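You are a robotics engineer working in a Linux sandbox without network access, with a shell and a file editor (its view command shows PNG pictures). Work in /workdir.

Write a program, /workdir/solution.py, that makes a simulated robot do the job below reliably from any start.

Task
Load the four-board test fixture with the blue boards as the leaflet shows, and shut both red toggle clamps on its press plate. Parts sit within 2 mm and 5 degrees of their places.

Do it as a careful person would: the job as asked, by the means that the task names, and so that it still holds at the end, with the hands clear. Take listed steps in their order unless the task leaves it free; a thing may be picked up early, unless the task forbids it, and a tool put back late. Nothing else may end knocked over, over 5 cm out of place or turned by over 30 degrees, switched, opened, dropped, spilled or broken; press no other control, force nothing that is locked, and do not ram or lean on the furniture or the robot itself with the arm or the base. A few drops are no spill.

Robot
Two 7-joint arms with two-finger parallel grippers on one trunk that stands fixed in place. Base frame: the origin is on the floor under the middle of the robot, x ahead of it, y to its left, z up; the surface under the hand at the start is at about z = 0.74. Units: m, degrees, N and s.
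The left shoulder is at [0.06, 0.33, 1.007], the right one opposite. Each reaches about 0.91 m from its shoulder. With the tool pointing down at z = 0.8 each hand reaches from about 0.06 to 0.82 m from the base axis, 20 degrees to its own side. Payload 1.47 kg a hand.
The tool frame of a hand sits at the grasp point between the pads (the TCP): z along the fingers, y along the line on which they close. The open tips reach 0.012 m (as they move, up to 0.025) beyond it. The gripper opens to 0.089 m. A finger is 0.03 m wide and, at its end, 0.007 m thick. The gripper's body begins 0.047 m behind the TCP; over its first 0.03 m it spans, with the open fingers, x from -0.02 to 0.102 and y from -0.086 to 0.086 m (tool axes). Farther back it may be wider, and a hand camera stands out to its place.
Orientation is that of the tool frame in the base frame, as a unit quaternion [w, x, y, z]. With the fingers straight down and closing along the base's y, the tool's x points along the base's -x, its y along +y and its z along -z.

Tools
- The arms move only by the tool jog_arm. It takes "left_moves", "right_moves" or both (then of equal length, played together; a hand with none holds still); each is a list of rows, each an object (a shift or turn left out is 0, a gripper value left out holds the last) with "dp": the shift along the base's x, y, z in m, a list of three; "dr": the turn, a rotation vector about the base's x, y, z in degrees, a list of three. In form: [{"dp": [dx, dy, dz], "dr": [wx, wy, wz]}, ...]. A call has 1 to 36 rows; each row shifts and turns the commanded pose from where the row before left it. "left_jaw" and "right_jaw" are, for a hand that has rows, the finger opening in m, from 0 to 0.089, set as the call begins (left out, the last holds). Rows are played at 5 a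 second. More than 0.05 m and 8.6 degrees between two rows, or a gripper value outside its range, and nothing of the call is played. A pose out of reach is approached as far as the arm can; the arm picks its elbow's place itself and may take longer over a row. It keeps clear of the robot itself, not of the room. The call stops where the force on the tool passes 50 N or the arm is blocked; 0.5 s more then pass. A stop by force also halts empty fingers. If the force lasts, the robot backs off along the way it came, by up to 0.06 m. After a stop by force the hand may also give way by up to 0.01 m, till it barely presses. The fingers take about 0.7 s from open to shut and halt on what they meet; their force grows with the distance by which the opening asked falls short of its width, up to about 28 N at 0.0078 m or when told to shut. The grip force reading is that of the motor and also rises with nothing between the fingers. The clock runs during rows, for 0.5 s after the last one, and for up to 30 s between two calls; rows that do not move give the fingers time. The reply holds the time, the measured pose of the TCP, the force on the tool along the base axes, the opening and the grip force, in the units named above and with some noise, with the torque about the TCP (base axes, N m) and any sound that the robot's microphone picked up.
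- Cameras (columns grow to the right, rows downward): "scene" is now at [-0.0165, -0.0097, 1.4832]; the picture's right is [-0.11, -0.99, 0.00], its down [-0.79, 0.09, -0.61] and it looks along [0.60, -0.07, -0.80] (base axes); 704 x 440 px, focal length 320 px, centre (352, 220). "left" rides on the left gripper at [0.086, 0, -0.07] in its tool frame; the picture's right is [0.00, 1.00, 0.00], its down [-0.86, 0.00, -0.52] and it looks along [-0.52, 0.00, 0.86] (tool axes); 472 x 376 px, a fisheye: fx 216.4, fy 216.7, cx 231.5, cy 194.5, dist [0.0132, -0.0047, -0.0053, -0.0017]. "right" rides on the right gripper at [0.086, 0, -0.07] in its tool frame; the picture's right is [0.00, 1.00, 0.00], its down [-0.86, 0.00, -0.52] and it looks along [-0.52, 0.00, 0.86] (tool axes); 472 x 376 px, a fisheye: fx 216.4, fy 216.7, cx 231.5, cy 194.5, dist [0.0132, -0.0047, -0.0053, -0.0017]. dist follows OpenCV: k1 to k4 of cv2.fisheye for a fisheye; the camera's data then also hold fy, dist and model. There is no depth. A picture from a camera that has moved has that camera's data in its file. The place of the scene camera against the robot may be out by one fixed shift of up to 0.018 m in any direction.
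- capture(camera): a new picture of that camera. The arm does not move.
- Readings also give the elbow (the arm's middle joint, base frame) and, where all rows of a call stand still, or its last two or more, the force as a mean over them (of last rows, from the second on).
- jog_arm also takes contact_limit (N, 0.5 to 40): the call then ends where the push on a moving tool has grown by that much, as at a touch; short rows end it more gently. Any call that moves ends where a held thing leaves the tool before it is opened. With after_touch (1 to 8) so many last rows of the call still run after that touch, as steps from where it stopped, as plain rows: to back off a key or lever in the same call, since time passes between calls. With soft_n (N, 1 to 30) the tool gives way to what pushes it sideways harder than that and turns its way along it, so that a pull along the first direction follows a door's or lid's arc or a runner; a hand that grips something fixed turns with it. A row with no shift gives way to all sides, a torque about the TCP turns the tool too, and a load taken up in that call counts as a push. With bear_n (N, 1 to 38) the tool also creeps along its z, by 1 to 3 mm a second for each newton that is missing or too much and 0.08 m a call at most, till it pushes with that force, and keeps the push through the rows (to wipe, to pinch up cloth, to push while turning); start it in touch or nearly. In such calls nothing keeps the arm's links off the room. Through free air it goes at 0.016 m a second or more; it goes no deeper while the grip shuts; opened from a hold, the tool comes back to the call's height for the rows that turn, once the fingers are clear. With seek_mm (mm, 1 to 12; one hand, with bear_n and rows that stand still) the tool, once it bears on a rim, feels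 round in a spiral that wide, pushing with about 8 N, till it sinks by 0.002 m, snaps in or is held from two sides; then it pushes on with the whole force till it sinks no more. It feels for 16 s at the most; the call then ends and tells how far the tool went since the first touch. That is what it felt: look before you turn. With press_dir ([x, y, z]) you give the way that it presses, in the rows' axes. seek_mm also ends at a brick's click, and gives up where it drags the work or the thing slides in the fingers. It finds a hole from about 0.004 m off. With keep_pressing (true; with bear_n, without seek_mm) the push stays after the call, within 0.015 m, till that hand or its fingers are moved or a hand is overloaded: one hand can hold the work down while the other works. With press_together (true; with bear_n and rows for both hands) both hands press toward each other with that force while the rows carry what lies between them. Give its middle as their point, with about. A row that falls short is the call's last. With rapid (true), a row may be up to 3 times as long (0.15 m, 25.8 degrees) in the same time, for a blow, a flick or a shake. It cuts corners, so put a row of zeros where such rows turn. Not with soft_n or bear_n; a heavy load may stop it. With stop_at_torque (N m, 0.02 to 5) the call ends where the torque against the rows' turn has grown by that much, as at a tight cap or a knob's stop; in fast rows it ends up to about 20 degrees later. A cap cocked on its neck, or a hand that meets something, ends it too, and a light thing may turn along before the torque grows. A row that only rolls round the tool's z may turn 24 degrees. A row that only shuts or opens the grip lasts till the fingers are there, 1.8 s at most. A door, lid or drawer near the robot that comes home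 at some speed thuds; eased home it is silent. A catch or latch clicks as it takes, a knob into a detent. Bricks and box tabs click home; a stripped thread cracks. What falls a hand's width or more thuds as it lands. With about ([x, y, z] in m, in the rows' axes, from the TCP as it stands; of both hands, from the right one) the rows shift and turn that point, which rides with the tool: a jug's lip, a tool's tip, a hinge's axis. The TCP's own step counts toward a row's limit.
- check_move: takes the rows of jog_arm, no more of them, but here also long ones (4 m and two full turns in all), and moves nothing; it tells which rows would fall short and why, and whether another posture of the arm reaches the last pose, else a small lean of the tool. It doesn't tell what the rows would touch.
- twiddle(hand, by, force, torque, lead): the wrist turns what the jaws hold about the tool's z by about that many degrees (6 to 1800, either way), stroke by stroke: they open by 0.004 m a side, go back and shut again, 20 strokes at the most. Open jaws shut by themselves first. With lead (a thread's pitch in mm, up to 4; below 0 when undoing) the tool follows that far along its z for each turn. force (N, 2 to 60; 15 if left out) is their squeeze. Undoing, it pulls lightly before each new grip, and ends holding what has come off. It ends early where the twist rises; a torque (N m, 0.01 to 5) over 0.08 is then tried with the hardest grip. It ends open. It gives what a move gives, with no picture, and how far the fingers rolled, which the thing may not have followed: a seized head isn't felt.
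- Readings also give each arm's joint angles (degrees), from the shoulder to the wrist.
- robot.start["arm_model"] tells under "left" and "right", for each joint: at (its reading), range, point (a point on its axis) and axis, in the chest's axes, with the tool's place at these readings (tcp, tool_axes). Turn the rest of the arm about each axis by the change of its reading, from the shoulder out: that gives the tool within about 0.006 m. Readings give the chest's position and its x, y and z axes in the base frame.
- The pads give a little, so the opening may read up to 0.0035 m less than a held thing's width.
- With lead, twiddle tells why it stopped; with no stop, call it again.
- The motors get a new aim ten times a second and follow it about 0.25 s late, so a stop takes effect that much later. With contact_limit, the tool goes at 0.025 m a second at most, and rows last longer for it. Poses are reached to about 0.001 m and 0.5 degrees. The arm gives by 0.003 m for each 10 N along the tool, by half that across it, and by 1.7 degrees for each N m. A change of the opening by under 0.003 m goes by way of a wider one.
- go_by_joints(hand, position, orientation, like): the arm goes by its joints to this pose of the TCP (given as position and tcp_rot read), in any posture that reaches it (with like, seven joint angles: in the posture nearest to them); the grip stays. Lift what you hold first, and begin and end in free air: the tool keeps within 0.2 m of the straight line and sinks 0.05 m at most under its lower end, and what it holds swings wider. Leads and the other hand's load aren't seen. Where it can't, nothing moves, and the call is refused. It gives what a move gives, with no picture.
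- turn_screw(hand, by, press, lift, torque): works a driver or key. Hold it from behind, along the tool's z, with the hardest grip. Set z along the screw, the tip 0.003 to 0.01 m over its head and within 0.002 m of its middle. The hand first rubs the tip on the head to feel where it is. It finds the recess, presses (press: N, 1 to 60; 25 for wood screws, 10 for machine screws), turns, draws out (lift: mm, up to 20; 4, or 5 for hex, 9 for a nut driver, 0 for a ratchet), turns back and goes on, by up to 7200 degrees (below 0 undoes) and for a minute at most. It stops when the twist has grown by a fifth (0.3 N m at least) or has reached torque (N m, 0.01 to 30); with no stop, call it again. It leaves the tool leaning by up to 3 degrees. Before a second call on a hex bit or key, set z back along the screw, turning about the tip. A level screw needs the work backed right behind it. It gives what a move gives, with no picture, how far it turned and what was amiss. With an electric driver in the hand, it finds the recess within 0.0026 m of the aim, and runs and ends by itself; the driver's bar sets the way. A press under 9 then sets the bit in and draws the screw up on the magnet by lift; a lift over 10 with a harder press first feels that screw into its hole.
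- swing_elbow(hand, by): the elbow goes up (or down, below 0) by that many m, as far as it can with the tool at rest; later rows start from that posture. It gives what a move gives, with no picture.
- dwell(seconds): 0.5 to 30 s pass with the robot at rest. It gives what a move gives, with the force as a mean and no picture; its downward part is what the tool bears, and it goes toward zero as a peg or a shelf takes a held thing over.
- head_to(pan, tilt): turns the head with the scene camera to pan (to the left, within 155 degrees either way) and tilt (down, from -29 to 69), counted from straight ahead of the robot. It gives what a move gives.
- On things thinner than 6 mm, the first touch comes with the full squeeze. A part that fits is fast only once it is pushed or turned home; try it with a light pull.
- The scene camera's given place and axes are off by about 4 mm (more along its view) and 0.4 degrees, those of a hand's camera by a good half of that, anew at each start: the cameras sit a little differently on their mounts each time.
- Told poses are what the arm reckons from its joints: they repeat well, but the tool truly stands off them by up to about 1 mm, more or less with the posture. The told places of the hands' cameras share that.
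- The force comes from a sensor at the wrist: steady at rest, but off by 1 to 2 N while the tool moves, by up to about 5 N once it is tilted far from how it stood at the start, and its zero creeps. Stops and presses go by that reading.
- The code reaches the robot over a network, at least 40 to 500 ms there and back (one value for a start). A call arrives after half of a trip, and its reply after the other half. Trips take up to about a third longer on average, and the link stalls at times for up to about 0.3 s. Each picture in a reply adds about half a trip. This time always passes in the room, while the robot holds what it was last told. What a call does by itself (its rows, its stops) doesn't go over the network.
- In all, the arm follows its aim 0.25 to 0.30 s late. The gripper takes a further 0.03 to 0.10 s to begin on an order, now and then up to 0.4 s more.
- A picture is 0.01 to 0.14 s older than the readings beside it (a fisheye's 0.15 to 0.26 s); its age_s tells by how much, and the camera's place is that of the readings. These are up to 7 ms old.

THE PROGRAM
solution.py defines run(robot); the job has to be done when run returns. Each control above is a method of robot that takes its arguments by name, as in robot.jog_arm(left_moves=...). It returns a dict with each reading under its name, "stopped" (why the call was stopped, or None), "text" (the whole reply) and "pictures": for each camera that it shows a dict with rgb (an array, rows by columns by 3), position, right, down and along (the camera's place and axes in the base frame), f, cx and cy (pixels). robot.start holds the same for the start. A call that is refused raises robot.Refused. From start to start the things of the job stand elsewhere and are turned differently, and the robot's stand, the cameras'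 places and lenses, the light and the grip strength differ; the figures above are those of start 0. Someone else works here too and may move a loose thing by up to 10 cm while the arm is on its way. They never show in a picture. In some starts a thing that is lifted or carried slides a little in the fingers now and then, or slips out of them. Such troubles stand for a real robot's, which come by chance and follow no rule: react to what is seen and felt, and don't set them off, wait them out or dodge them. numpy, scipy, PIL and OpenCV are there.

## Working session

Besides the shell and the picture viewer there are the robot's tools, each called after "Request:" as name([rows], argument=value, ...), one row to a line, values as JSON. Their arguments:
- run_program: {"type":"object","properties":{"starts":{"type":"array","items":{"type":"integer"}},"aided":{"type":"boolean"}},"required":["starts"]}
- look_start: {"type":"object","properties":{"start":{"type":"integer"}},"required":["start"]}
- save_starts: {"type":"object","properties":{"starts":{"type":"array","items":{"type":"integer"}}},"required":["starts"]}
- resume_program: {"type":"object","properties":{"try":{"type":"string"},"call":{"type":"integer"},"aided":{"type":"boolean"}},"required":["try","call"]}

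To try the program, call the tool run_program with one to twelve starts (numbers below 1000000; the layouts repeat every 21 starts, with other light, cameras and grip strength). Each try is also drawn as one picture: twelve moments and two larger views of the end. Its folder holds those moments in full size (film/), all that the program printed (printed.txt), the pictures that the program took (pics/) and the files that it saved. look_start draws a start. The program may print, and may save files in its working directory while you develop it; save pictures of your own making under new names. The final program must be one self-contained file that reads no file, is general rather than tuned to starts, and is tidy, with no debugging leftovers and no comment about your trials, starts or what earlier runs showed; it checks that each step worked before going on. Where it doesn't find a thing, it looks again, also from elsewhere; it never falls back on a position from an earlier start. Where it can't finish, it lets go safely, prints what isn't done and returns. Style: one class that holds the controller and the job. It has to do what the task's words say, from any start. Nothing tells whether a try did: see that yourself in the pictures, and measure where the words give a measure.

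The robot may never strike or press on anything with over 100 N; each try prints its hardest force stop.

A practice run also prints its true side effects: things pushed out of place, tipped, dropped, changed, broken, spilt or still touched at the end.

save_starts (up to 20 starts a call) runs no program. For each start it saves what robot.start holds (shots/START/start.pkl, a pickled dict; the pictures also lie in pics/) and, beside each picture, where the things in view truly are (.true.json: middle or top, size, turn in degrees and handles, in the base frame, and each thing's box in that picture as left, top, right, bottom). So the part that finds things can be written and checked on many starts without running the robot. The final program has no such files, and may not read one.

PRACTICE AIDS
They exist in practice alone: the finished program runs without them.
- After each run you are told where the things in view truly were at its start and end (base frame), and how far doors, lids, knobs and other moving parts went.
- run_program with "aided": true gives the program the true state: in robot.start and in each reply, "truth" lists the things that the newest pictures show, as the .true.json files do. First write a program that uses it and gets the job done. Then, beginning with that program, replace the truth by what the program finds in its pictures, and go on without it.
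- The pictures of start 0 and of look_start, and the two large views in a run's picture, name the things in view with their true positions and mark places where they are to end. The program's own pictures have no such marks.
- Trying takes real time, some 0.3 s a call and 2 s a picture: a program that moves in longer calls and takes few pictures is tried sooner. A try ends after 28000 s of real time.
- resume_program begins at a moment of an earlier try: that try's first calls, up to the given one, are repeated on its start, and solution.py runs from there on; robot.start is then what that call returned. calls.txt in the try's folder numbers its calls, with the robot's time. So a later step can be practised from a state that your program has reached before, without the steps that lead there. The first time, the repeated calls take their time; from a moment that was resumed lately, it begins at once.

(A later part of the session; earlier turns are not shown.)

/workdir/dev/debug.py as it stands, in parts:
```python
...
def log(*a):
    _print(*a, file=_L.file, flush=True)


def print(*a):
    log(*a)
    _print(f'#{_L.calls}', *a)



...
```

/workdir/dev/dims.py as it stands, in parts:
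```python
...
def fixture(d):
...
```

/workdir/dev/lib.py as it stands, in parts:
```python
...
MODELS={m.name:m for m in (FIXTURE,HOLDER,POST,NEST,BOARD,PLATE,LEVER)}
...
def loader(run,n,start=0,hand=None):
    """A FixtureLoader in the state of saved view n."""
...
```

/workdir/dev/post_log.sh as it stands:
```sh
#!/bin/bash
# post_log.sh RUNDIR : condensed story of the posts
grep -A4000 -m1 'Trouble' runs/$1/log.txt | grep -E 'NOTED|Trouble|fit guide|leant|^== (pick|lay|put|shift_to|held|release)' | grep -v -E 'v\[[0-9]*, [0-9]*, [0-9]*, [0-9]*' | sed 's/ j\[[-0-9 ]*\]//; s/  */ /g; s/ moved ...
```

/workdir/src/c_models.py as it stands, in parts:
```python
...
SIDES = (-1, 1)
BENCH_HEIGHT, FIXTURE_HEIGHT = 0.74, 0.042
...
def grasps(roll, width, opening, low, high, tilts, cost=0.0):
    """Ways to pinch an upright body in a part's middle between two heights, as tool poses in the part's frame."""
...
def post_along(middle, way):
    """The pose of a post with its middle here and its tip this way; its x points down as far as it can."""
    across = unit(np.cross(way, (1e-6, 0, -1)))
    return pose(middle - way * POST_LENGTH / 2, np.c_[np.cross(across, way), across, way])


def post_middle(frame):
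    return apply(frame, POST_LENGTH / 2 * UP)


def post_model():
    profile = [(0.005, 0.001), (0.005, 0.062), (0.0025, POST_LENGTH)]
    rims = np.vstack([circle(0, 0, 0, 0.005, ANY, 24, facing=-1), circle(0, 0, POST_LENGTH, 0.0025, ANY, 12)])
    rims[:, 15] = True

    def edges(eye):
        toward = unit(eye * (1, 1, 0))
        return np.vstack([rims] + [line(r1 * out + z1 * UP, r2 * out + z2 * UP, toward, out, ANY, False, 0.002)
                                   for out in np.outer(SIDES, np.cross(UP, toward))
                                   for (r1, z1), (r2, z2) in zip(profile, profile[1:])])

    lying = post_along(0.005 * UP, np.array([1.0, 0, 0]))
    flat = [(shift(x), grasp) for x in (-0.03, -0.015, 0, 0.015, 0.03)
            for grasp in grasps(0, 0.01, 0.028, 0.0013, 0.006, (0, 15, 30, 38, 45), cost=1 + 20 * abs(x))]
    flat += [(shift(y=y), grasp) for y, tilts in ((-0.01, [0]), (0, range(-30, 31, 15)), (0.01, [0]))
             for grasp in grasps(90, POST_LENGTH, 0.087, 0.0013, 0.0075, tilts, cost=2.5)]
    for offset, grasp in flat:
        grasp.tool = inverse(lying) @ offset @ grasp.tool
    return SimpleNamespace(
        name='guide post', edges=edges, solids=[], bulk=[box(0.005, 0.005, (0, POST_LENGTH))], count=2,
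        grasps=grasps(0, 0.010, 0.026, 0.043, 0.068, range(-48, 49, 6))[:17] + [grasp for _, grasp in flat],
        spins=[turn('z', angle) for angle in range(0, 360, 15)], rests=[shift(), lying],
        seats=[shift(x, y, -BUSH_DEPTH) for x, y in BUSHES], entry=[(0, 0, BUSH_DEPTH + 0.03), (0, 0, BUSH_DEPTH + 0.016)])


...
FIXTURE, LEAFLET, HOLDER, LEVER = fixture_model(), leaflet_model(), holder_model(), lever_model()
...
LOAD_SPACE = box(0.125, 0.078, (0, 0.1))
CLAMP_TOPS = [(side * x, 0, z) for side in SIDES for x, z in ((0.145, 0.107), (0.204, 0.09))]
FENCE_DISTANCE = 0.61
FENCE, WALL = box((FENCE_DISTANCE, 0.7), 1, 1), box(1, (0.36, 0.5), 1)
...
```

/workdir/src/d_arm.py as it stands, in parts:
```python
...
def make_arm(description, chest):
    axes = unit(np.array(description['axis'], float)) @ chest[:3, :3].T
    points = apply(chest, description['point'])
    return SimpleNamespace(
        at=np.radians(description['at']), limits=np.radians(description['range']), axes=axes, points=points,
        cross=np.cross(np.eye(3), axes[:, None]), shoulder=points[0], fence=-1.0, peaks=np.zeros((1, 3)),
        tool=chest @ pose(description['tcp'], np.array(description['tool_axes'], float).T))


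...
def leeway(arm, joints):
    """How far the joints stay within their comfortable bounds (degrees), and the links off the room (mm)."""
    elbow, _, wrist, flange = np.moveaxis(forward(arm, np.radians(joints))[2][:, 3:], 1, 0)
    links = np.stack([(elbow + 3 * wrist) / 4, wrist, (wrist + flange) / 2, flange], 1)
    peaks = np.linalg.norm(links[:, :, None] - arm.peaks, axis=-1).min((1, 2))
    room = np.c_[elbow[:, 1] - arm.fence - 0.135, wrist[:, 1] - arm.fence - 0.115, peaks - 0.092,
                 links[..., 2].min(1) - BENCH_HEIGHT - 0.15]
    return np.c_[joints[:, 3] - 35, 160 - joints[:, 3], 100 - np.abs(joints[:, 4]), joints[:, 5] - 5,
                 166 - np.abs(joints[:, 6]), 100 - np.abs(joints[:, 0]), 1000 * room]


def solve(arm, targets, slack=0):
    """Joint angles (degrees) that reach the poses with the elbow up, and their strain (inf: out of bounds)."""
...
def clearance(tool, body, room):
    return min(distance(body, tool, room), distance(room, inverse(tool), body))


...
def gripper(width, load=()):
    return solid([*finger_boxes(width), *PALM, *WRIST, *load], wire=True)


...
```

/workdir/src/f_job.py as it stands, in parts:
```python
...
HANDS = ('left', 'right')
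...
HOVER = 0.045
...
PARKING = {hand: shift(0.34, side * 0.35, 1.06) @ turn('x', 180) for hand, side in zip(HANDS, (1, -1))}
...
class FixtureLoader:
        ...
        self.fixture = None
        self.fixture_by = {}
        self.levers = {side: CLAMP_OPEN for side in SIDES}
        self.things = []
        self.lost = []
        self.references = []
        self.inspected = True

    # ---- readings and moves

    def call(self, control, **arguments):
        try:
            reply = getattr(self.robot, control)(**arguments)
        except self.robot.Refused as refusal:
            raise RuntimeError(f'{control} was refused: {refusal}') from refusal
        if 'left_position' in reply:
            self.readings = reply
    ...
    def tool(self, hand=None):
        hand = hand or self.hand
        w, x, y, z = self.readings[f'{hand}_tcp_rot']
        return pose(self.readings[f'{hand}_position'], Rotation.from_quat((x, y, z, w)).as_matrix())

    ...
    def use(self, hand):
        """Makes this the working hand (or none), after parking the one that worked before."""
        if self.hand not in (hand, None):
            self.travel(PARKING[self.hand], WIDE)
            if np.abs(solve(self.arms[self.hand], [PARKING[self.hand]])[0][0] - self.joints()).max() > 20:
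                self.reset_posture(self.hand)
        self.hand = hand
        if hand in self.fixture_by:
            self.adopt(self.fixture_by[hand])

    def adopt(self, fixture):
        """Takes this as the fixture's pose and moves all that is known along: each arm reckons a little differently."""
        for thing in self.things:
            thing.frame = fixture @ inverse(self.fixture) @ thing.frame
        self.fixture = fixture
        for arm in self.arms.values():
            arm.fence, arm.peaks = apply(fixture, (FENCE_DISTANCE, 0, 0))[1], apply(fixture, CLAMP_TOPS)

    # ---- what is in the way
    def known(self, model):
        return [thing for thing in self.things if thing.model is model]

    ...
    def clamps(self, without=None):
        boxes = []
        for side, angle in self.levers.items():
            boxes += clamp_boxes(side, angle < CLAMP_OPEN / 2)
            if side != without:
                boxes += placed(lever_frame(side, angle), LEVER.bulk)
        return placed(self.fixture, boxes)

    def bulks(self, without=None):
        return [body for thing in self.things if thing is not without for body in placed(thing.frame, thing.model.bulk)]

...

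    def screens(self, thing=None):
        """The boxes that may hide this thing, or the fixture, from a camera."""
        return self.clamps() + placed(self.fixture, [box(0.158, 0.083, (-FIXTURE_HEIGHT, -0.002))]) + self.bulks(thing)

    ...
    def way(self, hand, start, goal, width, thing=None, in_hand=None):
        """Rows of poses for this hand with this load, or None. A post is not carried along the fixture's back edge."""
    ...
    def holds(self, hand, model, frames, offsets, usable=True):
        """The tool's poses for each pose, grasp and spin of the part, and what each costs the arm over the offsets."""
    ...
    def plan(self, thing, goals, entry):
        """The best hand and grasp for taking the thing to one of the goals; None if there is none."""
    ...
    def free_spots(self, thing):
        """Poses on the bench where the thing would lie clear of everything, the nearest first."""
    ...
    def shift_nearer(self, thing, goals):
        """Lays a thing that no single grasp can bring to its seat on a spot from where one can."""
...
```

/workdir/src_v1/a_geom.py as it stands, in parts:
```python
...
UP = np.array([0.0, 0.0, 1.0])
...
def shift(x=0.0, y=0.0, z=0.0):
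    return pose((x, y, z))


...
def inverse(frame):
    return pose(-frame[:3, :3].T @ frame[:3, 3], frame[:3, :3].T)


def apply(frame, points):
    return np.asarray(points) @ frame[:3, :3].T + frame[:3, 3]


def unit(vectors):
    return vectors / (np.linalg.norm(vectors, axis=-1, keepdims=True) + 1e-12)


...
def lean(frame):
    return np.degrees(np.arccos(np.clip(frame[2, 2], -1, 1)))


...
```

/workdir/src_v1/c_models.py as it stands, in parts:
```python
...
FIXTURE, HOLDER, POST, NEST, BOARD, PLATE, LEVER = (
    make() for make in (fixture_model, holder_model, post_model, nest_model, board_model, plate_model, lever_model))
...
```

Request:
run_program(starts=[42,44,45,46,52,53,55,57], aided=true)

```text
start 42: the program ran to its end; ended at 233 s after 71 calls; force stops 0; side effects: none; picture: runs/015_start42/film.png
truly, at the start (base frame, m): guide post middle [0.758, -0.325, 0.78], turned 90.0 degrees; guide post middle [0.758, -0.375, 0.78], turned 90.0 degrees; probe nest middle [0.572, 0.298, 0.752], turned 142.0 degrees; timer board middle [0.369, -0.109, 0.749], turned -90.0 degrees; timer board middle [0.356, -0.209, 0.749], turned -170.0 degrees; timer board middle [0.349, -0.004, 0.749], turned 110.0 degrees; timer board middle [0.474, -0.047, 0.757], turned -132.0 degrees; press plate middle [0.579, -0.439, 0.772], turned -96.0 degrees; second clamp bar middle [0.638, -0.188, 0.871], turned to 88.0 degrees (shut 0.0, open 88.0); second toggle clamp middle [0.638, -0.227, 0.854], turned to 58.0 degrees (shut 0.0, open 58.0); first clamp bar middle [0.638, 0.088, 0.871], turned to 88.0 degrees (shut 0.0, open 88.0); first toggle clamp middle [0.638, 0.128, 0.854], turned to 58.0 degrees (shut 0.0, open 58.0)
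truly, at the end (base frame, m): guide post middle [0.69, 0.056, 0.8], turned 149.0 degrees; guide post middle [0.732, 0.023, 0.745], turned 3.0 degrees; probe nest middle [0.572, 0.298, 0.752], turned 142.0 degrees; timer board middle [0.369, -0.109, 0.749], turned -90.0 degrees; timer board middle [0.356, -0.209, 0.749], turned -170.0 degrees; timer board middle [0.349, -0.004, 0.749], turned 110.0 degrees; timer board middle [0.474, -0.047, 0.757], turned -132.0 degrees; press plate middle [0.579, -0.439, 0.772], turned -96.0 degrees; second toggle clamp middle [0.638, -0.227, 0.854], turned to 58.0 degrees (shut 0.0, open 58.0); second clamp bar middle [0.638, -0.188, 0.871], turned to 88.0 degrees (shut 0.0, open 88.0); first toggle clamp middle [0.638, 0.128, 0.854], turned to 58.0 degrees (shut 0.0, open 58.0); first clamp bar middle [0.638, 0.088, 0.871], turned to 88.0 degrees (shut 0.0, open 88.0)
truly, parts that move: second clamp bar turns from 0 (shut) to 88 (open) degrees: 88 at the start, 88 to 88 on the way, 88 at the end; second toggle clamp turns from 0 (shut) to 58 (open) degrees: 58 at the start, 58 to 58 on the way, 58 at the end; first clamp bar turns from 0 (shut) to 88 (open) degrees: 88 at the start, 88 to 88 on the way, 88 at the end; first toggle clamp turns from 0 (shut) to 58 (open) degrees: 58 at the start, 58 to 58 on the way, 58 at the end
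#34 DROP [-120.7   40.9   34.8] yaw -88.86 lean 14.52
#34 Trouble: injected drop.
#70 Trouble: there is no way to grasp the guide post.
#70 Trouble: there is no way to grasp the guide post.
#70 Trouble: there is no way to grasp the guide post.
#70 Trouble: there is no way to grasp the guide post.
#70 Trouble: there is no way to grasp the guide post.
#71 Not done: guide post not in place; probe nest not in place; board not in place; press plate not in place; left clamp not shut; right clamp not shut
#71 cpu 65.61580828

start 44: the program ran to its end; ended at 327 s after 110 calls; force stops 0; side effects: none; picture: runs/015_start44/film.png
truly, at the start (base frame, m): guide post middle [0.808, -0.325, 0.78], turned 90.0 degrees; guide post middle [0.808, -0.375, 0.78], turned 90.0 degrees; probe nest middle [0.59, 0.299, 0.752], turned -6.0 degrees; timer board middle [0.432, 0.156, 0.749], turned 12.0 degrees; timer board middle [0.496, 0.055, 0.754], turned 59.0 degrees; timer board middle [0.734, -0.294, 0.749], turned 21.0 degrees; timer board middle [0.428, -0.067, 0.749], turned -7.0 degrees; press plate middle [0.537, -0.403, 0.772], turned 58.0 degrees; first clamp bar middle [0.688, 0.088, 0.871], turned to 88.0 degrees (shut 0.0, open 88.0); first toggle clamp middle [0.688, 0.128, 0.854], turned to 58.0 degrees (shut 0.0, open 58.0); second clamp bar middle [0.688, -0.188, 0.871], turned to 88.0 degrees (shut 0.0, open 88.0); second toggle clamp middle [0.688, -0.227, 0.854], turned to 58.0 degrees (shut 0.0, open 58.0)
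truly, at the end (base frame, m): guide post middle [0.744, -0.101, 0.787], turned 171.0 degrees; guide post middle [0.74, 0.056, 0.8], turned 99.0 degrees; probe nest middle [0.59, 0.299, 0.752], turned -6.0 degrees; timer board middle [0.432, 0.156, 0.749], turned 12.0 degrees; timer board middle [0.496, 0.055, 0.754], turned 59.0 degrees; timer board middle [0.734, -0.294, 0.749], turned 21.0 degrees; timer board middle [0.428, -0.067, 0.749], turned -7.0 degrees; press plate middle [0.537, -0.403, 0.772], turned 58.0 degrees; second toggle clamp middle [0.688, -0.227, 0.854], turned to 58.0 degrees (shut 0.0, open 58.0); second clamp bar middle [0.688, -0.188, 0.871], turned to 88.0 degrees (shut 0.0, open 88.0)
truly, parts that move: first clamp bar turns from 0 (shut) to 88 (open) degrees: 88 at the start, 88 to 88 on the way, 88 at the end; first toggle clamp turns from 0 (shut) to 58 (open) degrees: 58 at the start, 58 to 58 on the way, 58 at the end; second clamp bar turns from 0 (shut) to 88 (open) degrees: 88 at the start, 88 to 88 on the way, 88 at the end; second toggle clamp turns from 0 (shut) to 58 (open) degrees: 58 at the start, 58 to 58 on the way, 58 at the end
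#38 DROP [313.3  74.9  53.3] yaw -59.96 lean 17.72
#38 Trouble: injected drop.
#90 DROP [87.2 46.7 36.5] yaw -89.43 lean 16.12
#90 Trouble: injected drop.
#109 Trouble: there is no way to grasp the guide post.
#109 Trouble: there is no way to grasp the guide post.
#109 Trouble: there is no way to grasp the guide post.
#109 Trouble: there is no way to grasp the guide post.
#110 Not done: guide post not in place; probe nest not in place; board not in place; press plate not in place; left clamp not shut; right clamp not shut
#110 cpu 64.694921634

start 45: the program ran to its end; ended at 422 s after 140 calls; force stops 0; side effects: none; picture: runs/015_start45/film.png
truly, at the start (base frame, m): guide post middle [0.758, -0.325, 0.78], turned 90.0 degrees; guide post middle [0.758, -0.375, 0.78], turned 90.0 degrees; probe nest middle [0.559, 0.301, 0.752], turned 18.0 degrees; timer board middle [0.493, 0.047, 0.758], turned -89.0 degrees; timer board middle [0.4, -0.264, 0.749], turned -28.0 degrees; timer board middle [0.404, -0.103, 0.749], turned -155.0 degrees; timer board middle [0.381, 0.043, 0.749], turned 40.0 degrees; press plate middle [0.58, -0.431, 0.772], turned -75.0 degrees; first clamp bar middle [0.638, 0.088, 0.871], turned to 88.0 degrees (shut 0.0, open 88.0); first toggle clamp middle [0.638, 0.127, 0.854], turned to 58.0 degrees (shut 0.0, open 58.0); second clamp bar middle [0.638, -0.188, 0.871], turned to 88.0 degrees (shut 0.0, open 88.0); second toggle clamp middle [0.638, -0.227, 0.854], turned to 58.0 degrees (shut 0.0, open 58.0)
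truly, at the end (base frame, m): guide post middle [0.601, -0.345, 0.745], turned 5.0 degrees; guide post middle [0.69, 0.056, 0.8], turned 165.0 degrees; probe nest middle [0.559, 0.301, 0.752], turned 18.0 degrees; timer board middle [0.493, 0.047, 0.758], turned -89.0 degrees; timer board middle [0.4, -0.264, 0.749], turned -28.0 degrees; timer board middle [0.404, -0.103, 0.749], turned -155.0 degrees; timer board middle [0.381, 0.043, 0.749], turned 40.0 degrees; press plate middle [0.58, -0.431, 0.772], turned -75.0 degrees; second toggle clamp middle [0.638, -0.227, 0.854], turned to 58.0 degrees (shut 0.0, open 58.0); second clamp bar middle [0.638, -0.188, 0.871], turned to 88.0 degrees (shut 0.0, open 88.0); first toggle clamp middle [0.638, 0.127, 0.854], turned to 58.0 degrees (shut 0.0, open 58.0); first clamp bar middle [0.638, 0.088, 0.871], turned to 88.0 degrees (shut 0.0, open 88.0)
truly, parts that move: first clamp bar turns from 0 (shut) to 88 (open) degrees: 88 at the start, 88 to 88 on the way, 88 at the end; first toggle clamp turns from 0 (shut) to 58 (open) degrees: 58 at the start, 58 to 58 on the way, 58 at the end; second clamp bar turns from 0 (shut) to 88 (open) degrees: 88 at the start, 88 to 88 on the way, 88 at the end; second toggle clamp turns from 0 (shut) to 58 (open) degrees: 58 at the start, 58 to 58 on the way, 58 at the end
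#37 DROP [260.3 128.8  35.8] yaw -149.32 lean 12.97
#37 Trouble: injected drop.
#70 Trouble: a guide post was not found.
#102 Trouble: a guide post was not found.
#137 Trouble: there is no way to grasp the guide post.
#137 Trouble: there is no way to grasp the guide post.
#137 Trouble: there is no way to grasp the guide post.
#140 Not done: guide post not in place; probe nest not in place; board not in place; press plate not in place; left clamp not shut; right clamp not shut
#140 cpu 74.700047156

start 46: the program ran to its end; ended at 193 s after 55 calls; force stops 0; side effects: none; picture: runs/015_start46/film.png
truly, at the start (base frame, m): guide post middle [0.758, -0.325, 0.78], turned 90.0 degrees; guide post middle [0.758, -0.375, 0.78], turned 90.0 degrees; probe nest middle [0.588, 0.299, 0.752], turned 147.0 degrees; timer board middle [0.489, 0.007, 0.758], turned -92.0 degrees; timer board middle [0.318, -0.091, 0.749], turned -91.0 degrees; timer board middle [0.482, -0.079, 0.758], turned -15.0 degrees; timer board middle [0.668, -0.293, 0.749], turned 10.0 degrees; press plate middle [0.597, -0.453, 0.772], turned 170.0 degrees; first clamp bar middle [0.638, 0.088, 0.871], turned to 88.0 degrees (shut 0.0, open 88.0); first toggle clamp middle [0.638, 0.128, 0.854], turned to 58.0 degrees (shut 0.0, open 58.0)
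truly, at the end (base frame, m): guide post middle [0.758, -0.325, 0.78], turned 90.0 degrees; guide post middle [0.692, -0.15, 0.787], turned -175.0 degrees; probe nest middle [0.588, 0.299, 0.752], turned 147.0 degrees; timer board middle [0.489, 0.007, 0.758], turned -92.0 degrees; timer board middle [0.318, -0.091, 0.749], turned -91.0 degrees; timer board middle [0.482, -0.079, 0.758], turned -15.0 degrees; timer board middle [0.668, -0.293, 0.749], turned 10.0 degrees; press plate middle [0.597, -0.453, 0.772], turned 170.0 degrees; second toggle clamp middle [0.638, -0.227, 0.854], turned to 58.0 degrees (shut 0.0, open 58.0); second clamp bar middle [0.638, -0.188, 0.871], turned to 88.0 degrees (shut 0.0, open 88.0); first toggle clamp middle [0.638, 0.128, 0.854], turned to 58.0 degrees (shut 0.0, open 58.0); first clamp bar middle [0.638, 0.088, 0.871], turned to 88.0 degrees (shut 0.0, open 88.0)
truly, parts that move: first clamp bar turns from 0 (shut) to 88 (open) degrees: 88 at the start, 88 to 88 on the way, 88 at the end; first toggle clamp turns from 0 (shut) to 58 (open) degrees: 58 at the start, 58 to 58 on the way, 58 at the end; second toggle clamp turns from 0 (shut) to 58 (open) degrees: 58 at the start, 58 to 58 on the way, 58 at the end; second clamp bar turns from 0 (shut) to 88 (open) degrees: 88 at the start, 88 to 88 on the way, 88 at the end
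#34 DROP [117.5  59.   35.2] yaw -89.61 lean 13.48
#34 Trouble: injected drop.
#54 Trouble: there is no way to grasp the guide post.
#54 Trouble: there is no way to grasp the guide post.
#54 Trouble: there is no way to grasp the guide post.
#54 Trouble: there is no way to grasp the guide post.
#54 Trouble: there is no way to grasp the guide post.
#55 Not done: guide post not in place; probe nest not in place; board not in place; press plate not in place; left clamp not shut; right clamp not shut
#55 cpu 80.273104284

start 52: the program ran to its end; ended at 323 s after 111 calls; force stops 0; side effects: none; picture: runs/015_start52/film.png
truly, at the start (base frame, m): guide post middle [0.758, -0.175, 0.78], turned 90.0 degrees; guide post middle [0.758, -0.225, 0.78], turned 90.0 degrees; probe nest middle [0.679, 0.496, 0.752], turned -51.0 degrees; timer board middle [0.377, 0.184, 0.749], turned 159.0 degrees; timer board middle [0.476, 0.353, 0.749], turned -14.0 degrees; timer board middle [0.517, 0.047, 0.755], turned -90.0 degrees; timer board middle [0.475, 0.163, 0.757], turned 114.0 degrees; press plate middle [0.542, -0.226, 0.772], turned -29.0 degrees; first toggle clamp middle [0.638, 0.278, 0.854], turned to 58.0 degrees (shut 0.0, open 58.0); first clamp bar middle [0.638, 0.238, 0.871], turned to 88.0 degrees (shut 0.0, open 88.0); second clamp bar middle [0.638, -0.038, 0.871], turned to 88.0 degrees (shut 0.0, open 88.0); second toggle clamp middle [0.638, -0.077, 0.854], turned to 58.0 degrees (shut 0.0, open 58.0)
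truly, at the end (base frame, m): guide post middle [0.69, 0.206, 0.8], turned 92.0 degrees; guide post middle [0.706, -0.209, 0.745], turned 70.0 degrees; probe nest middle [0.679, 0.496, 0.752], turned -51.0 degrees; timer board middle [0.377, 0.184, 0.749], turned 159.0 degrees; timer board middle [0.476, 0.353, 0.749], turned -14.0 degrees; timer board middle [0.517, 0.047, 0.755], turned -90.0 degrees; timer board middle [0.475, 0.163, 0.757], turned 114.0 degrees; press plate middle [0.542, -0.226, 0.772], turned -29.0 degrees; first toggle clamp middle [0.638, 0.278, 0.854], turned to 58.0 degrees (shut 0.0, open 58.0); first clamp bar middle [0.638, 0.238, 0.871], turned to 88.0 degrees (shut 0.0, open 88.0)
truly, parts that move: first toggle clamp turns from 0 (shut) to 58 (open) degrees: 58 at the start, 58 to 58 on the way, 58 at the end; first clamp bar turns from 0 (shut) to 88 (open) degrees: 88 at the start, 88 to 88 on the way, 88 at the end; second clamp bar turns from 0 (shut) to 88 (open) degrees: 88 at the start, 88 to 88 on the way, 88 at the end; second toggle clamp turns from 0 (shut) to 58 (open) degrees: 58 at the start, 58 to 58 on the way, 58 at the end
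#38 DROP [-67.6  58.1  33.9] yaw -14.95 lean 0.09
#38 Trouble: injected drop.
#90 DROP [326.9 131.   33.8] yaw -104.75 lean 10.05
#90 Trouble: injected drop.
#110 Trouble: there is no way to grasp the guide post.
#110 Trouble: there is no way to grasp the guide post.
#110 Trouble: there is no way to grasp the guide post.
#110 Trouble: there is no way to grasp the guide post.
#111 Not done: guide post not in place; probe nest not in place; board not in place; press plate not in place; left clamp not shut; right clamp not shut
#111 cpu 77.565404573

start 53: the program ran to its end; ended at 496 s after 215 calls; force stops 0; side effects: none; picture: runs/015_start53/film.png
truly, at the start (base frame, m): guide post middle [0.758, -0.225, 0.78], turned 90.0 degrees; guide post middle [0.758, -0.275, 0.78], turned 90.0 degrees; probe nest middle [0.493, 0.437, 0.752], turned -87.0 degrees; timer board middle [0.376, 0.02, 0.749], turned 102.0 degrees; timer board middle [0.493, 0.226, 0.758], turned 128.0 degrees; timer board middle [0.674, -0.175, 0.749], turned 9.0 degrees; timer board middle [0.406, -0.084, 0.749], turned 166.0 degrees; press plate middle [0.42, -0.278, 0.772], turned 66.0 degrees; first clamp bar middle [0.638, 0.188, 0.871], turned to 88.0 degrees (shut 0.0, open 88.0); first toggle clamp middle [0.638, 0.228, 0.854], turned to 58.0 degrees (shut 0.0, open 58.0)
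truly, at the end (base frame, m): guide post middle [0.399, 0.237, 0.745], turned 164.0 degrees; probe nest middle [0.493, 0.437, 0.752], turned -87.0 degrees; timer board middle [0.376, 0.02, 0.749], turned 102.0 degrees; timer board middle [0.493, 0.226, 0.758], turned 128.0 degrees; timer board middle [0.674, -0.175, 0.749], turned 9.0 degrees; timer board middle [0.406, -0.084, 0.749], turned 166.0 degrees; press plate middle [0.42, -0.278, 0.772], turned 66.0 degrees; first toggle clamp middle [0.638, 0.228, 0.854], turned to 58.0 degrees (shut 0.0, open 58.0); first clamp bar middle [0.638, 0.188, 0.871], turned to 88.0 degrees (shut 0.0, open 88.0); second toggle clamp middle [0.638, -0.127, 0.854], turned to 58.0 degrees (shut 0.0, open 58.0); second clamp bar middle [0.638, -0.088, 0.871], turned to 88.0 degrees (shut 0.0, open 88.0)
truly, parts that move: first clamp bar turns from 0 (shut) to 88 (open) degrees: 88 at the start, 88 to 88 on the way, 88 at the end; first toggle clamp turns from 0 (shut) to 58 (open) degrees: 58 at the start, 58 to 58 on the way, 58 at the end; second toggle clamp turns from 0 (shut) to 58 (open) degrees: 58 at the start, 58 to 58 on the way, 58 at the end; second clamp bar turns from 0 (shut) to 88 (open) degrees: 88 at the start, 88 to 88 on the way, 88 at the end
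#34 DROP [-39.2  59.3  34.7] yaw -18.45 lean 11.14
#34 Trouble: injected drop.
#176 Trouble: the guide post does not go home.
#193 Trouble: the fingers missed the guide post.
#214 Trouble: there is no way to grasp the guide post.
#214 Trouble: there is no way to grasp the guide post.
#214 Trouble: there is no way to grasp the guide post.
#215 Not done: guide post not in place; probe nest not in place; board not in place; press plate not in place; left clamp not shut; right clamp not shut
#215 cpu 60.51578021

start 55: the program ran to its end; ended at 299 s after 99 calls; force stops 0; side effects: none; picture: runs/015_start55/film.png
truly, at the start (base frame, m): guide post middle [0.758, -0.325, 0.78], turned 90.0 degrees; guide post middle [0.758, -0.375, 0.78], turned 90.0 degrees; probe nest middle [0.649, 0.328, 0.752], turned -10.0 degrees; timer board middle [0.369, -0.008, 0.749], turned 162.0 degrees; timer board middle [0.493, -0.137, 0.758], turned 11.0 degrees; timer board middle [0.462, -0.23, 0.755], turned -10.0 degrees; timer board middle [0.396, -0.151, 0.749], turned -89.0 degrees; press plate middle [0.542, -0.428, 0.772], turned 62.0 degrees; first clamp bar middle [0.638, 0.088, 0.871], turned to 88.0 degrees (shut 0.0, open 88.0); first toggle clamp middle [0.638, 0.128, 0.854], turned to 58.0 degrees (shut 0.0, open 58.0); second clamp bar middle [0.638, -0.188, 0.871], turned to 88.0 degrees (shut 0.0, open 88.0); second toggle clamp middle [0.638, -0.227, 0.854], turned to 58.0 degrees (shut 0.0, open 58.0)
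truly, at the end (base frame, m): guide post middle [0.664, -0.243, 0.746], turned -160.0 degrees; guide post middle [0.69, 0.056, 0.8], turned -9.0 degrees; probe nest middle [0.649, 0.328, 0.752], turned -10.0 degrees; timer board middle [0.369, -0.008, 0.749], turned 162.0 degrees; timer board middle [0.493, -0.137, 0.758], turned 11.0 degrees; timer board middle [0.462, -0.23, 0.755], turned -10.0 degrees; timer board middle [0.396, -0.151, 0.749], turned -89.0 degrees; press plate middle [0.542, -0.428, 0.772], turned 62.0 degrees; second toggle clamp middle [0.638, -0.227, 0.854], turned to 58.0 degrees (shut 0.0, open 58.0); second clamp bar middle [0.638, -0.188, 0.871], turned to 88.0 degrees (shut 0.0, open 88.0); first toggle clamp middle [0.638, 0.128, 0.854], turned to 58.0 degrees (shut 0.0, open 58.0); first clamp bar middle [0.638, 0.088, 0.871], turned to 88.0 degrees (shut 0.0, open 88.0)
truly, parts that move: first clamp bar turns from 0 (shut) to 88 (open) degrees: 88 at the start, 88 to 88 on the way, 88 at the end; first toggle clamp turns from 0 (shut) to 58 (open) degrees: 58 at the start, 58 to 58 on the way, 58 at the end; second clamp bar turns from 0 (shut) to 88 (open) degrees: 88 at the start, 88 to 88 on the way, 88 at the end; second toggle clamp turns from 0 (shut) to 58 (open) degrees: 58 at the start, 58 to 58 on the way, 58 at the end
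#34 DROP [-4.5 63.5 36.8] yaw -90.82 lean 15.83
#34 Trouble: injected drop.
#77 DROP [134.   51.9  35.9] yaw 170.50 lean 15.27
#77 Trouble: injected drop.
#97 Trouble: there is no way to grasp the guide post.
#97 Trouble: there is no way to grasp the guide post.
#97 Trouble: there is no way to grasp the guide post.
#97 Trouble: there is no way to grasp the guide post.
#99 Not done: guide post not in place; probe nest not in place; board not in place; press plate not in place; left clamp not shut; right clamp not shut
#99 cpu 73.379977293

start 57: the program ran to its end; ended at 196 s after 54 calls; force stops 0; side effects: none; picture: runs/015_start57/film.png
truly, at the start (base frame, m): guide post middle [0.808, -0.275, 0.78], turned 90.0 degrees; guide post middle [0.808, -0.325, 0.78], turned 90.0 degrees; probe nest middle [0.549, 0.376, 0.752], turned 114.0 degrees; timer board middle [0.498, 0.117, 0.754], turned -122.0 degrees; timer board middle [0.719, 0.242, 0.749], turned -61.0 degrees; timer board middle [0.549, -0.136, 0.758], turned 14.0 degrees; timer board middle [0.421, -0.107, 0.749], turned -119.0 degrees; press plate middle [0.477, -0.309, 0.772], turned 161.0 degrees; second clamp bar middle [0.688, -0.138, 0.871], turned to 88.0 degrees (shut 0.0, open 88.0); second toggle clamp middle [0.688, -0.177, 0.854], turned to 58.0 degrees (shut 0.0, open 58.0); first clamp bar middle [0.688, 0.138, 0.871], turned to 88.0 degrees (shut 0.0, open 88.0); first toggle clamp middle [0.688, 0.178, 0.854], turned to 58.0 degrees (shut 0.0, open 58.0)
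truly, at the end (base frame, m): guide post middle [0.808, -0.275, 0.78], turned 90.0 degrees; guide post middle [0.698, -0.072, 0.787], turned 83.0 degrees; probe nest middle [0.549, 0.376, 0.752], turned 114.0 degrees; timer board middle [0.498, 0.117, 0.754], turned -122.0 degrees; timer board middle [0.719, 0.242, 0.749], turned -61.0 degrees; timer board middle [0.549, -0.136, 0.758], turned 14.0 degrees; timer board middle [0.421, -0.107, 0.749], turned -119.0 degrees; press plate middle [0.477, -0.309, 0.772], turned 161.0 degrees; second toggle clamp middle [0.688, -0.177, 0.854], turned to 58.0 degrees (shut 0.0, open 58.0); first toggle clamp middle [0.688, 0.178, 0.854], turned to 58.0 degrees (shut 0.0, open 58.0); second clamp bar middle [0.688, -0.138, 0.871], turned to 88.0 degrees (shut 0.0, open 88.0); first clamp bar middle [0.688, 0.138, 0.871], turned to 88.0 degrees (shut 0.0, open 88.0)
truly, parts that move: second clamp bar turns from 0 (shut) to 88 (open) degrees: 88 at the start, 88 to 88 on the way, 88 at the end; second toggle clamp turns from 0 (shut) to 58 (open) degrees: 58 at the start, 58 to 58 on the way, 58 at the end; first clamp bar turns from 0 (shut) to 88 (open) degrees: 88 at the start, 88 to 88 on the way, 88 at the end; first toggle clamp turns from 0 (shut) to 58 (open) degrees: 58 at the start, 58 to 58 on the way, 58 at the end
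#33 DROP [70.8 42.2 65.4] yaw 151.35 lean 14.16
#33 Trouble: injected drop.
#53 Trouble: there is no way to grasp the guide post.
#53 Trouble: there is no way to grasp the guide post.
#53 Trouble: there is no way to grasp the guide post.
#53 Trouble: there is no way to grasp the guide post.
#53 Trouble: there is no way to grasp the guide post.
#54 Not done: guide post not in place; probe nest not in place; board not in place; press plate not in place; left clamp not shut; right clamp not shut
#54 cpu 56.674638905
```

```bash
cd /workdir && for s in 42 44 45 53 55; do echo "-- $s"; W=900 dev/post_log.sh 015_start$s; done; cat > dev/t17.py <<'E'
exec(open('dev/lib.py').read())
MODELS['leaflet']=LEAFLET
import collections,re
def last_state(run):
    n=max(int(f[-7:-4]) for f in glob.glob(f'runs/{run}/v*.pkl'))
    L,_=loader(run,n); L.adopt(L.fixture); L.tools={h:PARKING[h] for h in HANDS}
    line=[l for l in open(f'runs/{run}/log.txt') if l.startswith('NOTED')][-1]
    a=np.array(re.findall(r'-?\d+\.\d*',line),float)
    L.things=[t for t in L.things if not (t.model is POST and np.linalg.norm(post_middle(t.frame)-a[:3])<.03)]
    post=SimpleNamespace(model=POST,frame=post_along(a[:3],unit(a[3:])),seat=None); L.things.append(post)
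    return L,post
if __name__=='__main__':
  for s in (44,46,52,55,57,45,53):
    L,post=last_state(f'015_start{s}'); out=f'{s} {apply(inverse(L.fixture),post_middle(post.frame))} way {post.frame[:3,2].round(2)}'
    for hand in HANDS:
        room=L.room(hand,post); takes,cost=L.holds(hand,POST,[post.frame],[HOVER*UP]); ok=np.argwhere(np.isfinite(cost[0]))
        cl=[clearance(takes[0,k,j],gripper(POST.grasps[k].opening),room) for k,j in ok]
        good=[(k,j) for (k,j),c in zip(ok,cl) if c>.001]
        ways=[bool(L.way(hand,PARKING[hand],shift(z=HOVER)@takes[0,k,j],POST.grasps[k].opening)) for k,j in good[:6]]
        out+=f' | {hand} reach {len(ok)} clear {len(good)} best {max(cl,default=0)*1e3:.1f} ways {sum(ways)}'
    print(out)
E
python dev/t17.py
```

```text
-- 42
Trouble: injected drop.; v[18, 19, 20] q0.56 n151;NOTED [0.7283 0.0236 0.745 ] way [-0.01 1. -0. ];pick #54;release #67; v[25] q0.83 n54;shift_to #70;Trouble: there is no way to grasp the.;shift_to #70;Trouble: there is no way to grasp the.;shift_to #70;Trouble: there is no way to grasp the.;shift_to #70;Trouble: there is no way to grasp the.;shift_to #70;Trouble: there is no way to grasp the.;

-- 44
Trouble: injected drop.; v[20, 21, 22] q0.76 n205;NOTED [ 0.7548 -0.3695 0.7765] way [0. 0. 1.];pick #58;held_by_bush #71;release #79; v[29] q0.76 n22;pick #82;Trouble: injected drop.; v[37, 38, 39] q0.48 n129;NOTED [ 0.7425 -0.1014 0.787 ] way [ 0.2 0.98 -0. ];shift_to #109;Trouble: there is no way to grasp the.;shift_to #109;Trouble: there is no way to grasp the.;shift_to #109;Trouble: there is no way to grasp the.;shift_to #109;Trouble: there is no way to grasp the.;

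-- 45
Trouble: injected drop.; v[20, 21, 22] q0.00 n0; v[23, 24, 25] q0.28 n33; v[26, 27, 28] q0.26 n16;Trouble: a was not found.; v[35, 36, 37] q0.30 n20; v[38, 39, 40] q0.27 n59; v[41, 42, 43] q0.14 n37;Trouble: a was not found.; v[50, 51, 52] q0.32 n38;NOTED [ 0.5781 -0.3013 0.745 ] way [0.98 0.22 0. ];pick #121;release #134; v[57] q0.88 n57;shift_to #137;Trouble: there is no way to grasp the.;shift_to #137;Trouble: there is no way to grasp the.;shift_to #137;Trouble: there is no way to grasp the.;

-- 53
Trouble: injected drop.; v[18, 19, 20] q0.52 n57;NOTED [0.7417 0.0748 0.745 ] way [-0.01 -1. -0. ];pick #53;held_by_bush #67;held_by_bush #75;held_by_bush #83;held_by_bush #91;held_by_bush #99;held_by_bush #107;held_by_bush #115;held_by_bush #123;held_by_bush #131;held_by_bush #139;held_by_bush #147;held_by_bush #155;held_by_bush #163;held_by_bush #171;Trouble: the does not go home.;put_down #176;lay #176;release #181;pick #183;Trouble: the fingers missed the.; v[59, 60, 61] q0.58 n157;NOTED [0.4028 0.2367 0.745 ] way [0.31 0.95 0. ];shift_to #214;Trouble: there is no way to grasp the.;shift_to #214;Trouble: there is no way to grasp the.;shift_to #214;Trouble: there is no way to grasp the.;

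-- 55
Trouble: injected drop.; v[18, 19, 20] q0.51 n137;NOTED [ 0.6554 -0.0347 0.787 ] way [-0.87 0.5 -0. ];pick #53; v[22] q0.83 n39; v[22] q0.69 n33;release #66; v[26] q0.80 n52;pick #69;Trouble: injected drop.; v[34, 35, 36] q0.55 n130;NOTED [ 0.6643 -0.2344 0.745 ] way [-0.5 0.87 0. ];shift_to #97;Trouble: there is no way to grasp the.;shift_to #97;Trouble: there is no way to grasp the.;shift_to #97;Trouble: there is no way to grasp the.;shift_to #97;Trouble: there is no way to grasp the.;

44 [0.0513 0.0541 0.005 ] way [ 0.2   0.98 -0.  ] | left reach 72 clear 0 best -1.4 ways 0 | right reach 101 clear 19 best 7.5 ways 6
46 [0.0995 0.0541 0.005 ] way [ 0.15 -0.99  0.  ] | left reach 48 clear 12 best 1.9 ways 6 | right reach 91 clear 17 best 2.0 ways 6
52 [ 0.3118  0.0657 -0.037 ] way [-0.93  0.36  0.  ] | left reach 0 clear 0 best 0.0 ways 0 | right reach 63 clear 5 best 2.0 ways 5
55 [ 0.1853  0.0252 -0.037 ] way [-0.5   0.87  0.  ] | left reach 0 clear 0 best 0.0 ways 0 | right reach 2 clear 0 best -5.1 ways 0
57 [0.0678 0.0111 0.005 ] way [ 0.99 -0.12  0.  ] | left reach 96 clear 17 best 4.9 ways 6 | right reach 83 clear 16 best 5.3 ways 6
45 [ 0.2525 -0.0584 -0.037 ] way [0.98 0.22 0.  ] | left reach 0 clear 0 best 0.0 ways 0 | right reach 25 clear 0 best -0.3 ways 0
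53 [-0.1868 -0.235  -0.037 ] way [0.31 0.95 0.  ] | left reach 46 clear 45 best 7.5 ways 6 | right reach 65 clear 12 best 4.9 ways 6
```

```bash
cd /workdir && cat > dev/t18.py <<'E'
exec(open('dev/t17.py').read().split("if __name__=='__main__':\n  for s in (44")[0])
for s in (57,53):
    L,post=last_state(f'015_start{s}'); was=post.frame; F=inverse(L.fixture)
    free=[k for k in range(2) if all(t.seat!=k for t in L.known(POST))][:1]; goals=[L.fixture@POST.seats[free[0]]]
    print(s,'seat',free,L.fixture[:3,3])
    for hand in HANDS:
        gives,cost=L.holds(hand,POST,goals,POST.entry); room=L.room(hand,post)
        out=[]
        for k,g in enumerate(POST.grasps):
            if g.cost and np.isfinite(cost[0,k]).any():
                cl=[(min(clearance(shift(z=z)@gives[0,k,j],gripper(g.opening),room) for z in (0,.03,.047))) for j in np.where(np.isfinite(cost[0,k]))[0]]
                ih=inverse(g.tool)
                out.append(f'lean{180-lean(g.tool):.0f}/cam{"low" if ih[0,2]<0 else "hi"}/z{g.tool[2,3]*1e3:.0f}:{len(cl)},{sum(c>.001 for c in cl)}')
        print(' ',hand,*out)
    n=0;t0=time.time()
    for spot in L.free_spots(post)[:400:3]:
        post.frame=spot; p=L.plan(post,goals,POST.entry); n+=bool(p)
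    print('  onward',n,time.time()-t0)
E
python dev/t18.py
```

```text
57 seat [0] [ 0.689  -0.0008  0.782 ]
  left lean45/camlow/z29:4,0 lean52/camlow/z41:4,0 lean45/camlow/z44:4,0 lean60/camlow/z53:3,0 lean52/camlow/z56:4,0 lean45/camlow/z59:5,2 lean60/camlow/z68:3,0 lean52/camlow/z71:4,2 lean45/camlow/z74:6,2
  right lean45/camlow/z29:4,0 lean52/camlow/z41:5,0 lean45/camlow/z44:4,0 lean60/camlow/z53:2,0 lean52/camlow/z56:6,0 lean45/camlow/z59:5,3 lean60/camlow/z68:4,0 lean52/camlow/z71:7,4 lean45/camlow/z74:6,3
  onward 0 6.602288722991943
53 seat [0] [0.6383 0.0505 0.782 ]
  left lean45/camlow/z29:6,0 lean52/camlow/z41:5,0 lean45/camlow/z44:6,0 lean60/camlow/z53:5,0 lean52/camlow/z56:5,0 lean45/camlow/z59:6,3 lean60/camlow/z68:5,0 lean52/camlow/z71:5,3 lean45/camlow/z74:7,3
  right lean45/camlow/z29:4,0 lean52/camlow/z41:4,0 lean45/camlow/z44:4,0 lean60/camlow/z53:3,0 lean52/camlow/z56:5,0 lean45/camlow/z59:5,3 lean60/camlow/z68:3,0 lean52/camlow/z71:6,3 lean45/camlow/z74:6,3
  onward 0 6.835314750671387
```

```bash
cd /workdir && cat > dev/t18.py <<'E'
exec(open('dev/t17.py').read().split("if __name__=='__main__':\n  for s in (44")[0])
L,post=last_state(f'015_start57'); goals=[L.fixture@POST.seats[0]]
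K=[k for k,g in enumerate(POST.grasps) if g.cost and abs(g.tool[2,3]-.059)<.002 and abs(180-lean(g.tool)-45)<2]
print(K)
for spot in L.free_spots(post)[:48:3]:
    post.frame=spot; out=f'{post_middle(spot).round(2)} {spot[:2,2].round(1)}'
    for hand in HANDS:
        room=L.room(hand,post); takes,cost=L.holds(hand,POST,[spot],[HOVER*UP])
        for k in K:
            t=takes[0,k,0]; j,st=solve(L.arms[hand],[t]); out+=f' | {cost[0,k,0]:.1f} cl {clearance(t,gripper(.028),room)*1e3:.1f} lee {leeway(L.arms[hand],j)[0].min():.0f}@{leeway(L.arms[hand],j)[0].argmin()}'
    print(out)
E
python dev/t18.py
```

```text
[51]
[ 0.69 -0.24  0.75] [ 0.7 -0.7] | inf cl 1.8 lee -402@9 | inf cl 1.8 lee -486@9
[ 0.69 -0.3   0.75] [ 0.7 -0.7] | inf cl 1.8 lee -312@9 | inf cl 1.8 lee -526@9
[ 0.69 -0.24  0.75] [-0.7 -0.7] | inf cl 1.8 lee -396@9 | inf cl 1.8 lee -14@9
[0.45 0.   0.74] [0.7 0.7] | inf cl 1.8 lee -14@9 | inf cl 1.8 lee -64@9
[0.45 0.   0.74] [-0.7  0.7] | inf cl 1.8 lee -51@3 | inf cl 1.8 lee -14@9
[ 0.69 -0.36  0.75] [ 0.7 -0.7] | inf cl 1.8 lee -310@9 | inf cl 1.8 lee -529@9
[ 0.69 -0.36  0.75] [ 1. -0.] | inf cl 1.8 lee -527@9 | inf cl 1.8 lee -469@9
[ 0.69 -0.24  0.75] [-0.7  0.7] | inf cl -13.5 lee -14@9 | inf cl -13.5 lee -14@9
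[0.45 0.06 0.74] [ 0.7 -0.7] | inf cl 1.8 lee -14@9 | inf cl 1.8 lee -14@9
[0.39 0.   0.74] [0.7 0.7] | inf cl 1.8 lee -14@9 | inf cl 1.8 lee -14@9
[0.39 0.   0.74] [ 0.7 -0.7] | inf cl 1.8 lee -14@9 | inf cl 1.8 lee -14@9
[0.39 0.   0.74] [-0. -1.] | inf cl 1.8 lee -14@9 | inf cl 1.8 lee -14@9
[0.39 0.06 0.74] [0. 1.] | inf cl 1.8 lee -14@9 | inf cl -0.7 lee -14@9
[0.45 0.18 0.74] [0.7 0.7] | inf cl 1.8 lee -14@9 | inf cl 1.8 lee -461@9
[0.39 0.06 0.74] [ 0.7 -0.7] | inf cl 1.8 lee -14@9 | inf cl 1.8 lee -14@9
[0.39 0.06 0.74] [-0.7  0.7] | inf cl 1.8 lee -63@3 | inf cl -0.7 lee -14@9
```

```bash
cd /workdir && python - <<'E'
import re
p='src/c_models.py'; s=open(p).read()
s=s.replace("CLAMP_TOPS = [(side * x, 0, z) for side in SIDES for x, z in ((0.145, 0.107), (0.204, 0.09))]\n","")
old=s[s.index("    flat = [(shift(x), grasp) for x in (-0.03"):s.index("    flat += [(shift(y=y)")]
s=s.replace(old,'''    sideways = {-0.03: [0], -0.015: (0, 15, 30), 0.0: (0, 15, 30), 0.021: (0, 15, 30, 38, 45), 0.03: [0]}
    flat = [(shift(x), grasp) for x, tilts in sideways.items()
            for grasp in grasps(0, 0.01, 0.028, 0.0013, 0.006, tilts, cost=1 + 20 * abs(x))]
''')
open(p,'w').write(s)
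p='src/d_arm.py'; s=open(p).read()
s=s.replace("links[..., 2].min(1) - BENCH_HEIGHT - 0.15]","wrist[:, 2] - BENCH_HEIGHT - 0.11]")
s=s.replace("shoulder=points[0], fence=-1.0, peaks=np.zeros((1, 3)),","shoulder=points[0],")
open(p,'w').write(s)
p='src/f_job.py'; s=open(p).read()
s=s.replace('''        for arm in self.arms.values():
            arm.fence, arm.peaks = apply(fixture, (FENCE_DISTANCE, 0, 0))[1], apply(fixture, CLAMP_TOPS)
''','')
s=s.replace('''    def screens(self''','''    def arm(self, hand=None):
        """The hand's arm, with the fence and the tops of the things that its links have to keep off."""
        fence, peaks = -1.0, np.zeros((1, 3))
        if self.fixture is not None:
            fence = apply(self.fixture, (FENCE_DISTANCE, 0, 0))[1]
            peaks = np.array([apply(middle, half * UP) for middle, half in self.clamps() + self.bulks(self.held)])
        return SimpleNamespace(**vars(self.arms[hand or self.hand]), fence=fence, peaks=peaks)

    def screens(self''')
head,tail=s.split("    # ---- readings and moves")
tail=tail.replace("vars(self.arms[hand or self.hand])","@@").replace("self.arms[self.hand]","self.arm()")
tail=re.sub(r"self\.arms\[([a-z.]+)\]",r"self.arm(\1)",tail).replace("@@","vars(self.arms[hand or self.hand])")
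open(p,'w').write(head+"    # ---- readings and moves"+tail)
E
grep -n "self.arms\|self.arm(" src/f_job.py | cut -c1-110 | wc -l
cat > dev/t18.py <<'E'
exec(open('dev/t17.py').read().split("if __name__=='__main__':\n  for s in (44")[0])
for s in map(int,sys.argv[1:]):
    L,post=last_state(f'015_start{s}'); t0=time.time()
    free=[k for k in range(2) if all(t.seat!=k for t in L.known(POST))][:1]; goals=[L.fixture@POST.seats[free[0]]]
    p=L.plan(post,goals,POST.entry); out=f'{s} direct {p and (p.hand,round(p.cost,1))}'
    def st(thing,spots):
        global out
        p=L.plan(thing,spots,[(0,0,.025)]) if spots else None
        out+=f' spots {len(spots)} shift {p and (p.hand,round(p.cost,1),p.grasp.width,post_middle(spots[p.goal]).round(2))}'
    L.shift_to=st; L.shift_nearer(post,goals); print(out,round(time.time()-t0),flush=True)
E
python dev/t18.py 44 46 52 & python dev/t18.py 57 53 55; wait
```

```text
11
57 direct None spots 22 shift ('right', np.float64(3.2), 0.073, array([0.45, 0.06, 0.74])) 16
44 direct None spots 19 shift ('right', np.float64(3.0), 0.073, array([ 0.45, -0.17,  0.74])) 22
53 direct ('left', np.float64(5.3)) spots 21 shift ('left', np.float64(3.0), 0.073, array([0.64, 0.53, 0.74])) 23
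46 direct None spots 24 shift ('right', np.float64(4.6), 0.01, array([ 0.4 , -0.17,  0.75])) 17
55 direct None spots 21 shift None 10
52 direct None spots 23 shift ('right', np.float64(4.5), 0.01, array([ 0.4 , -0.02,  0.75])) 28
```

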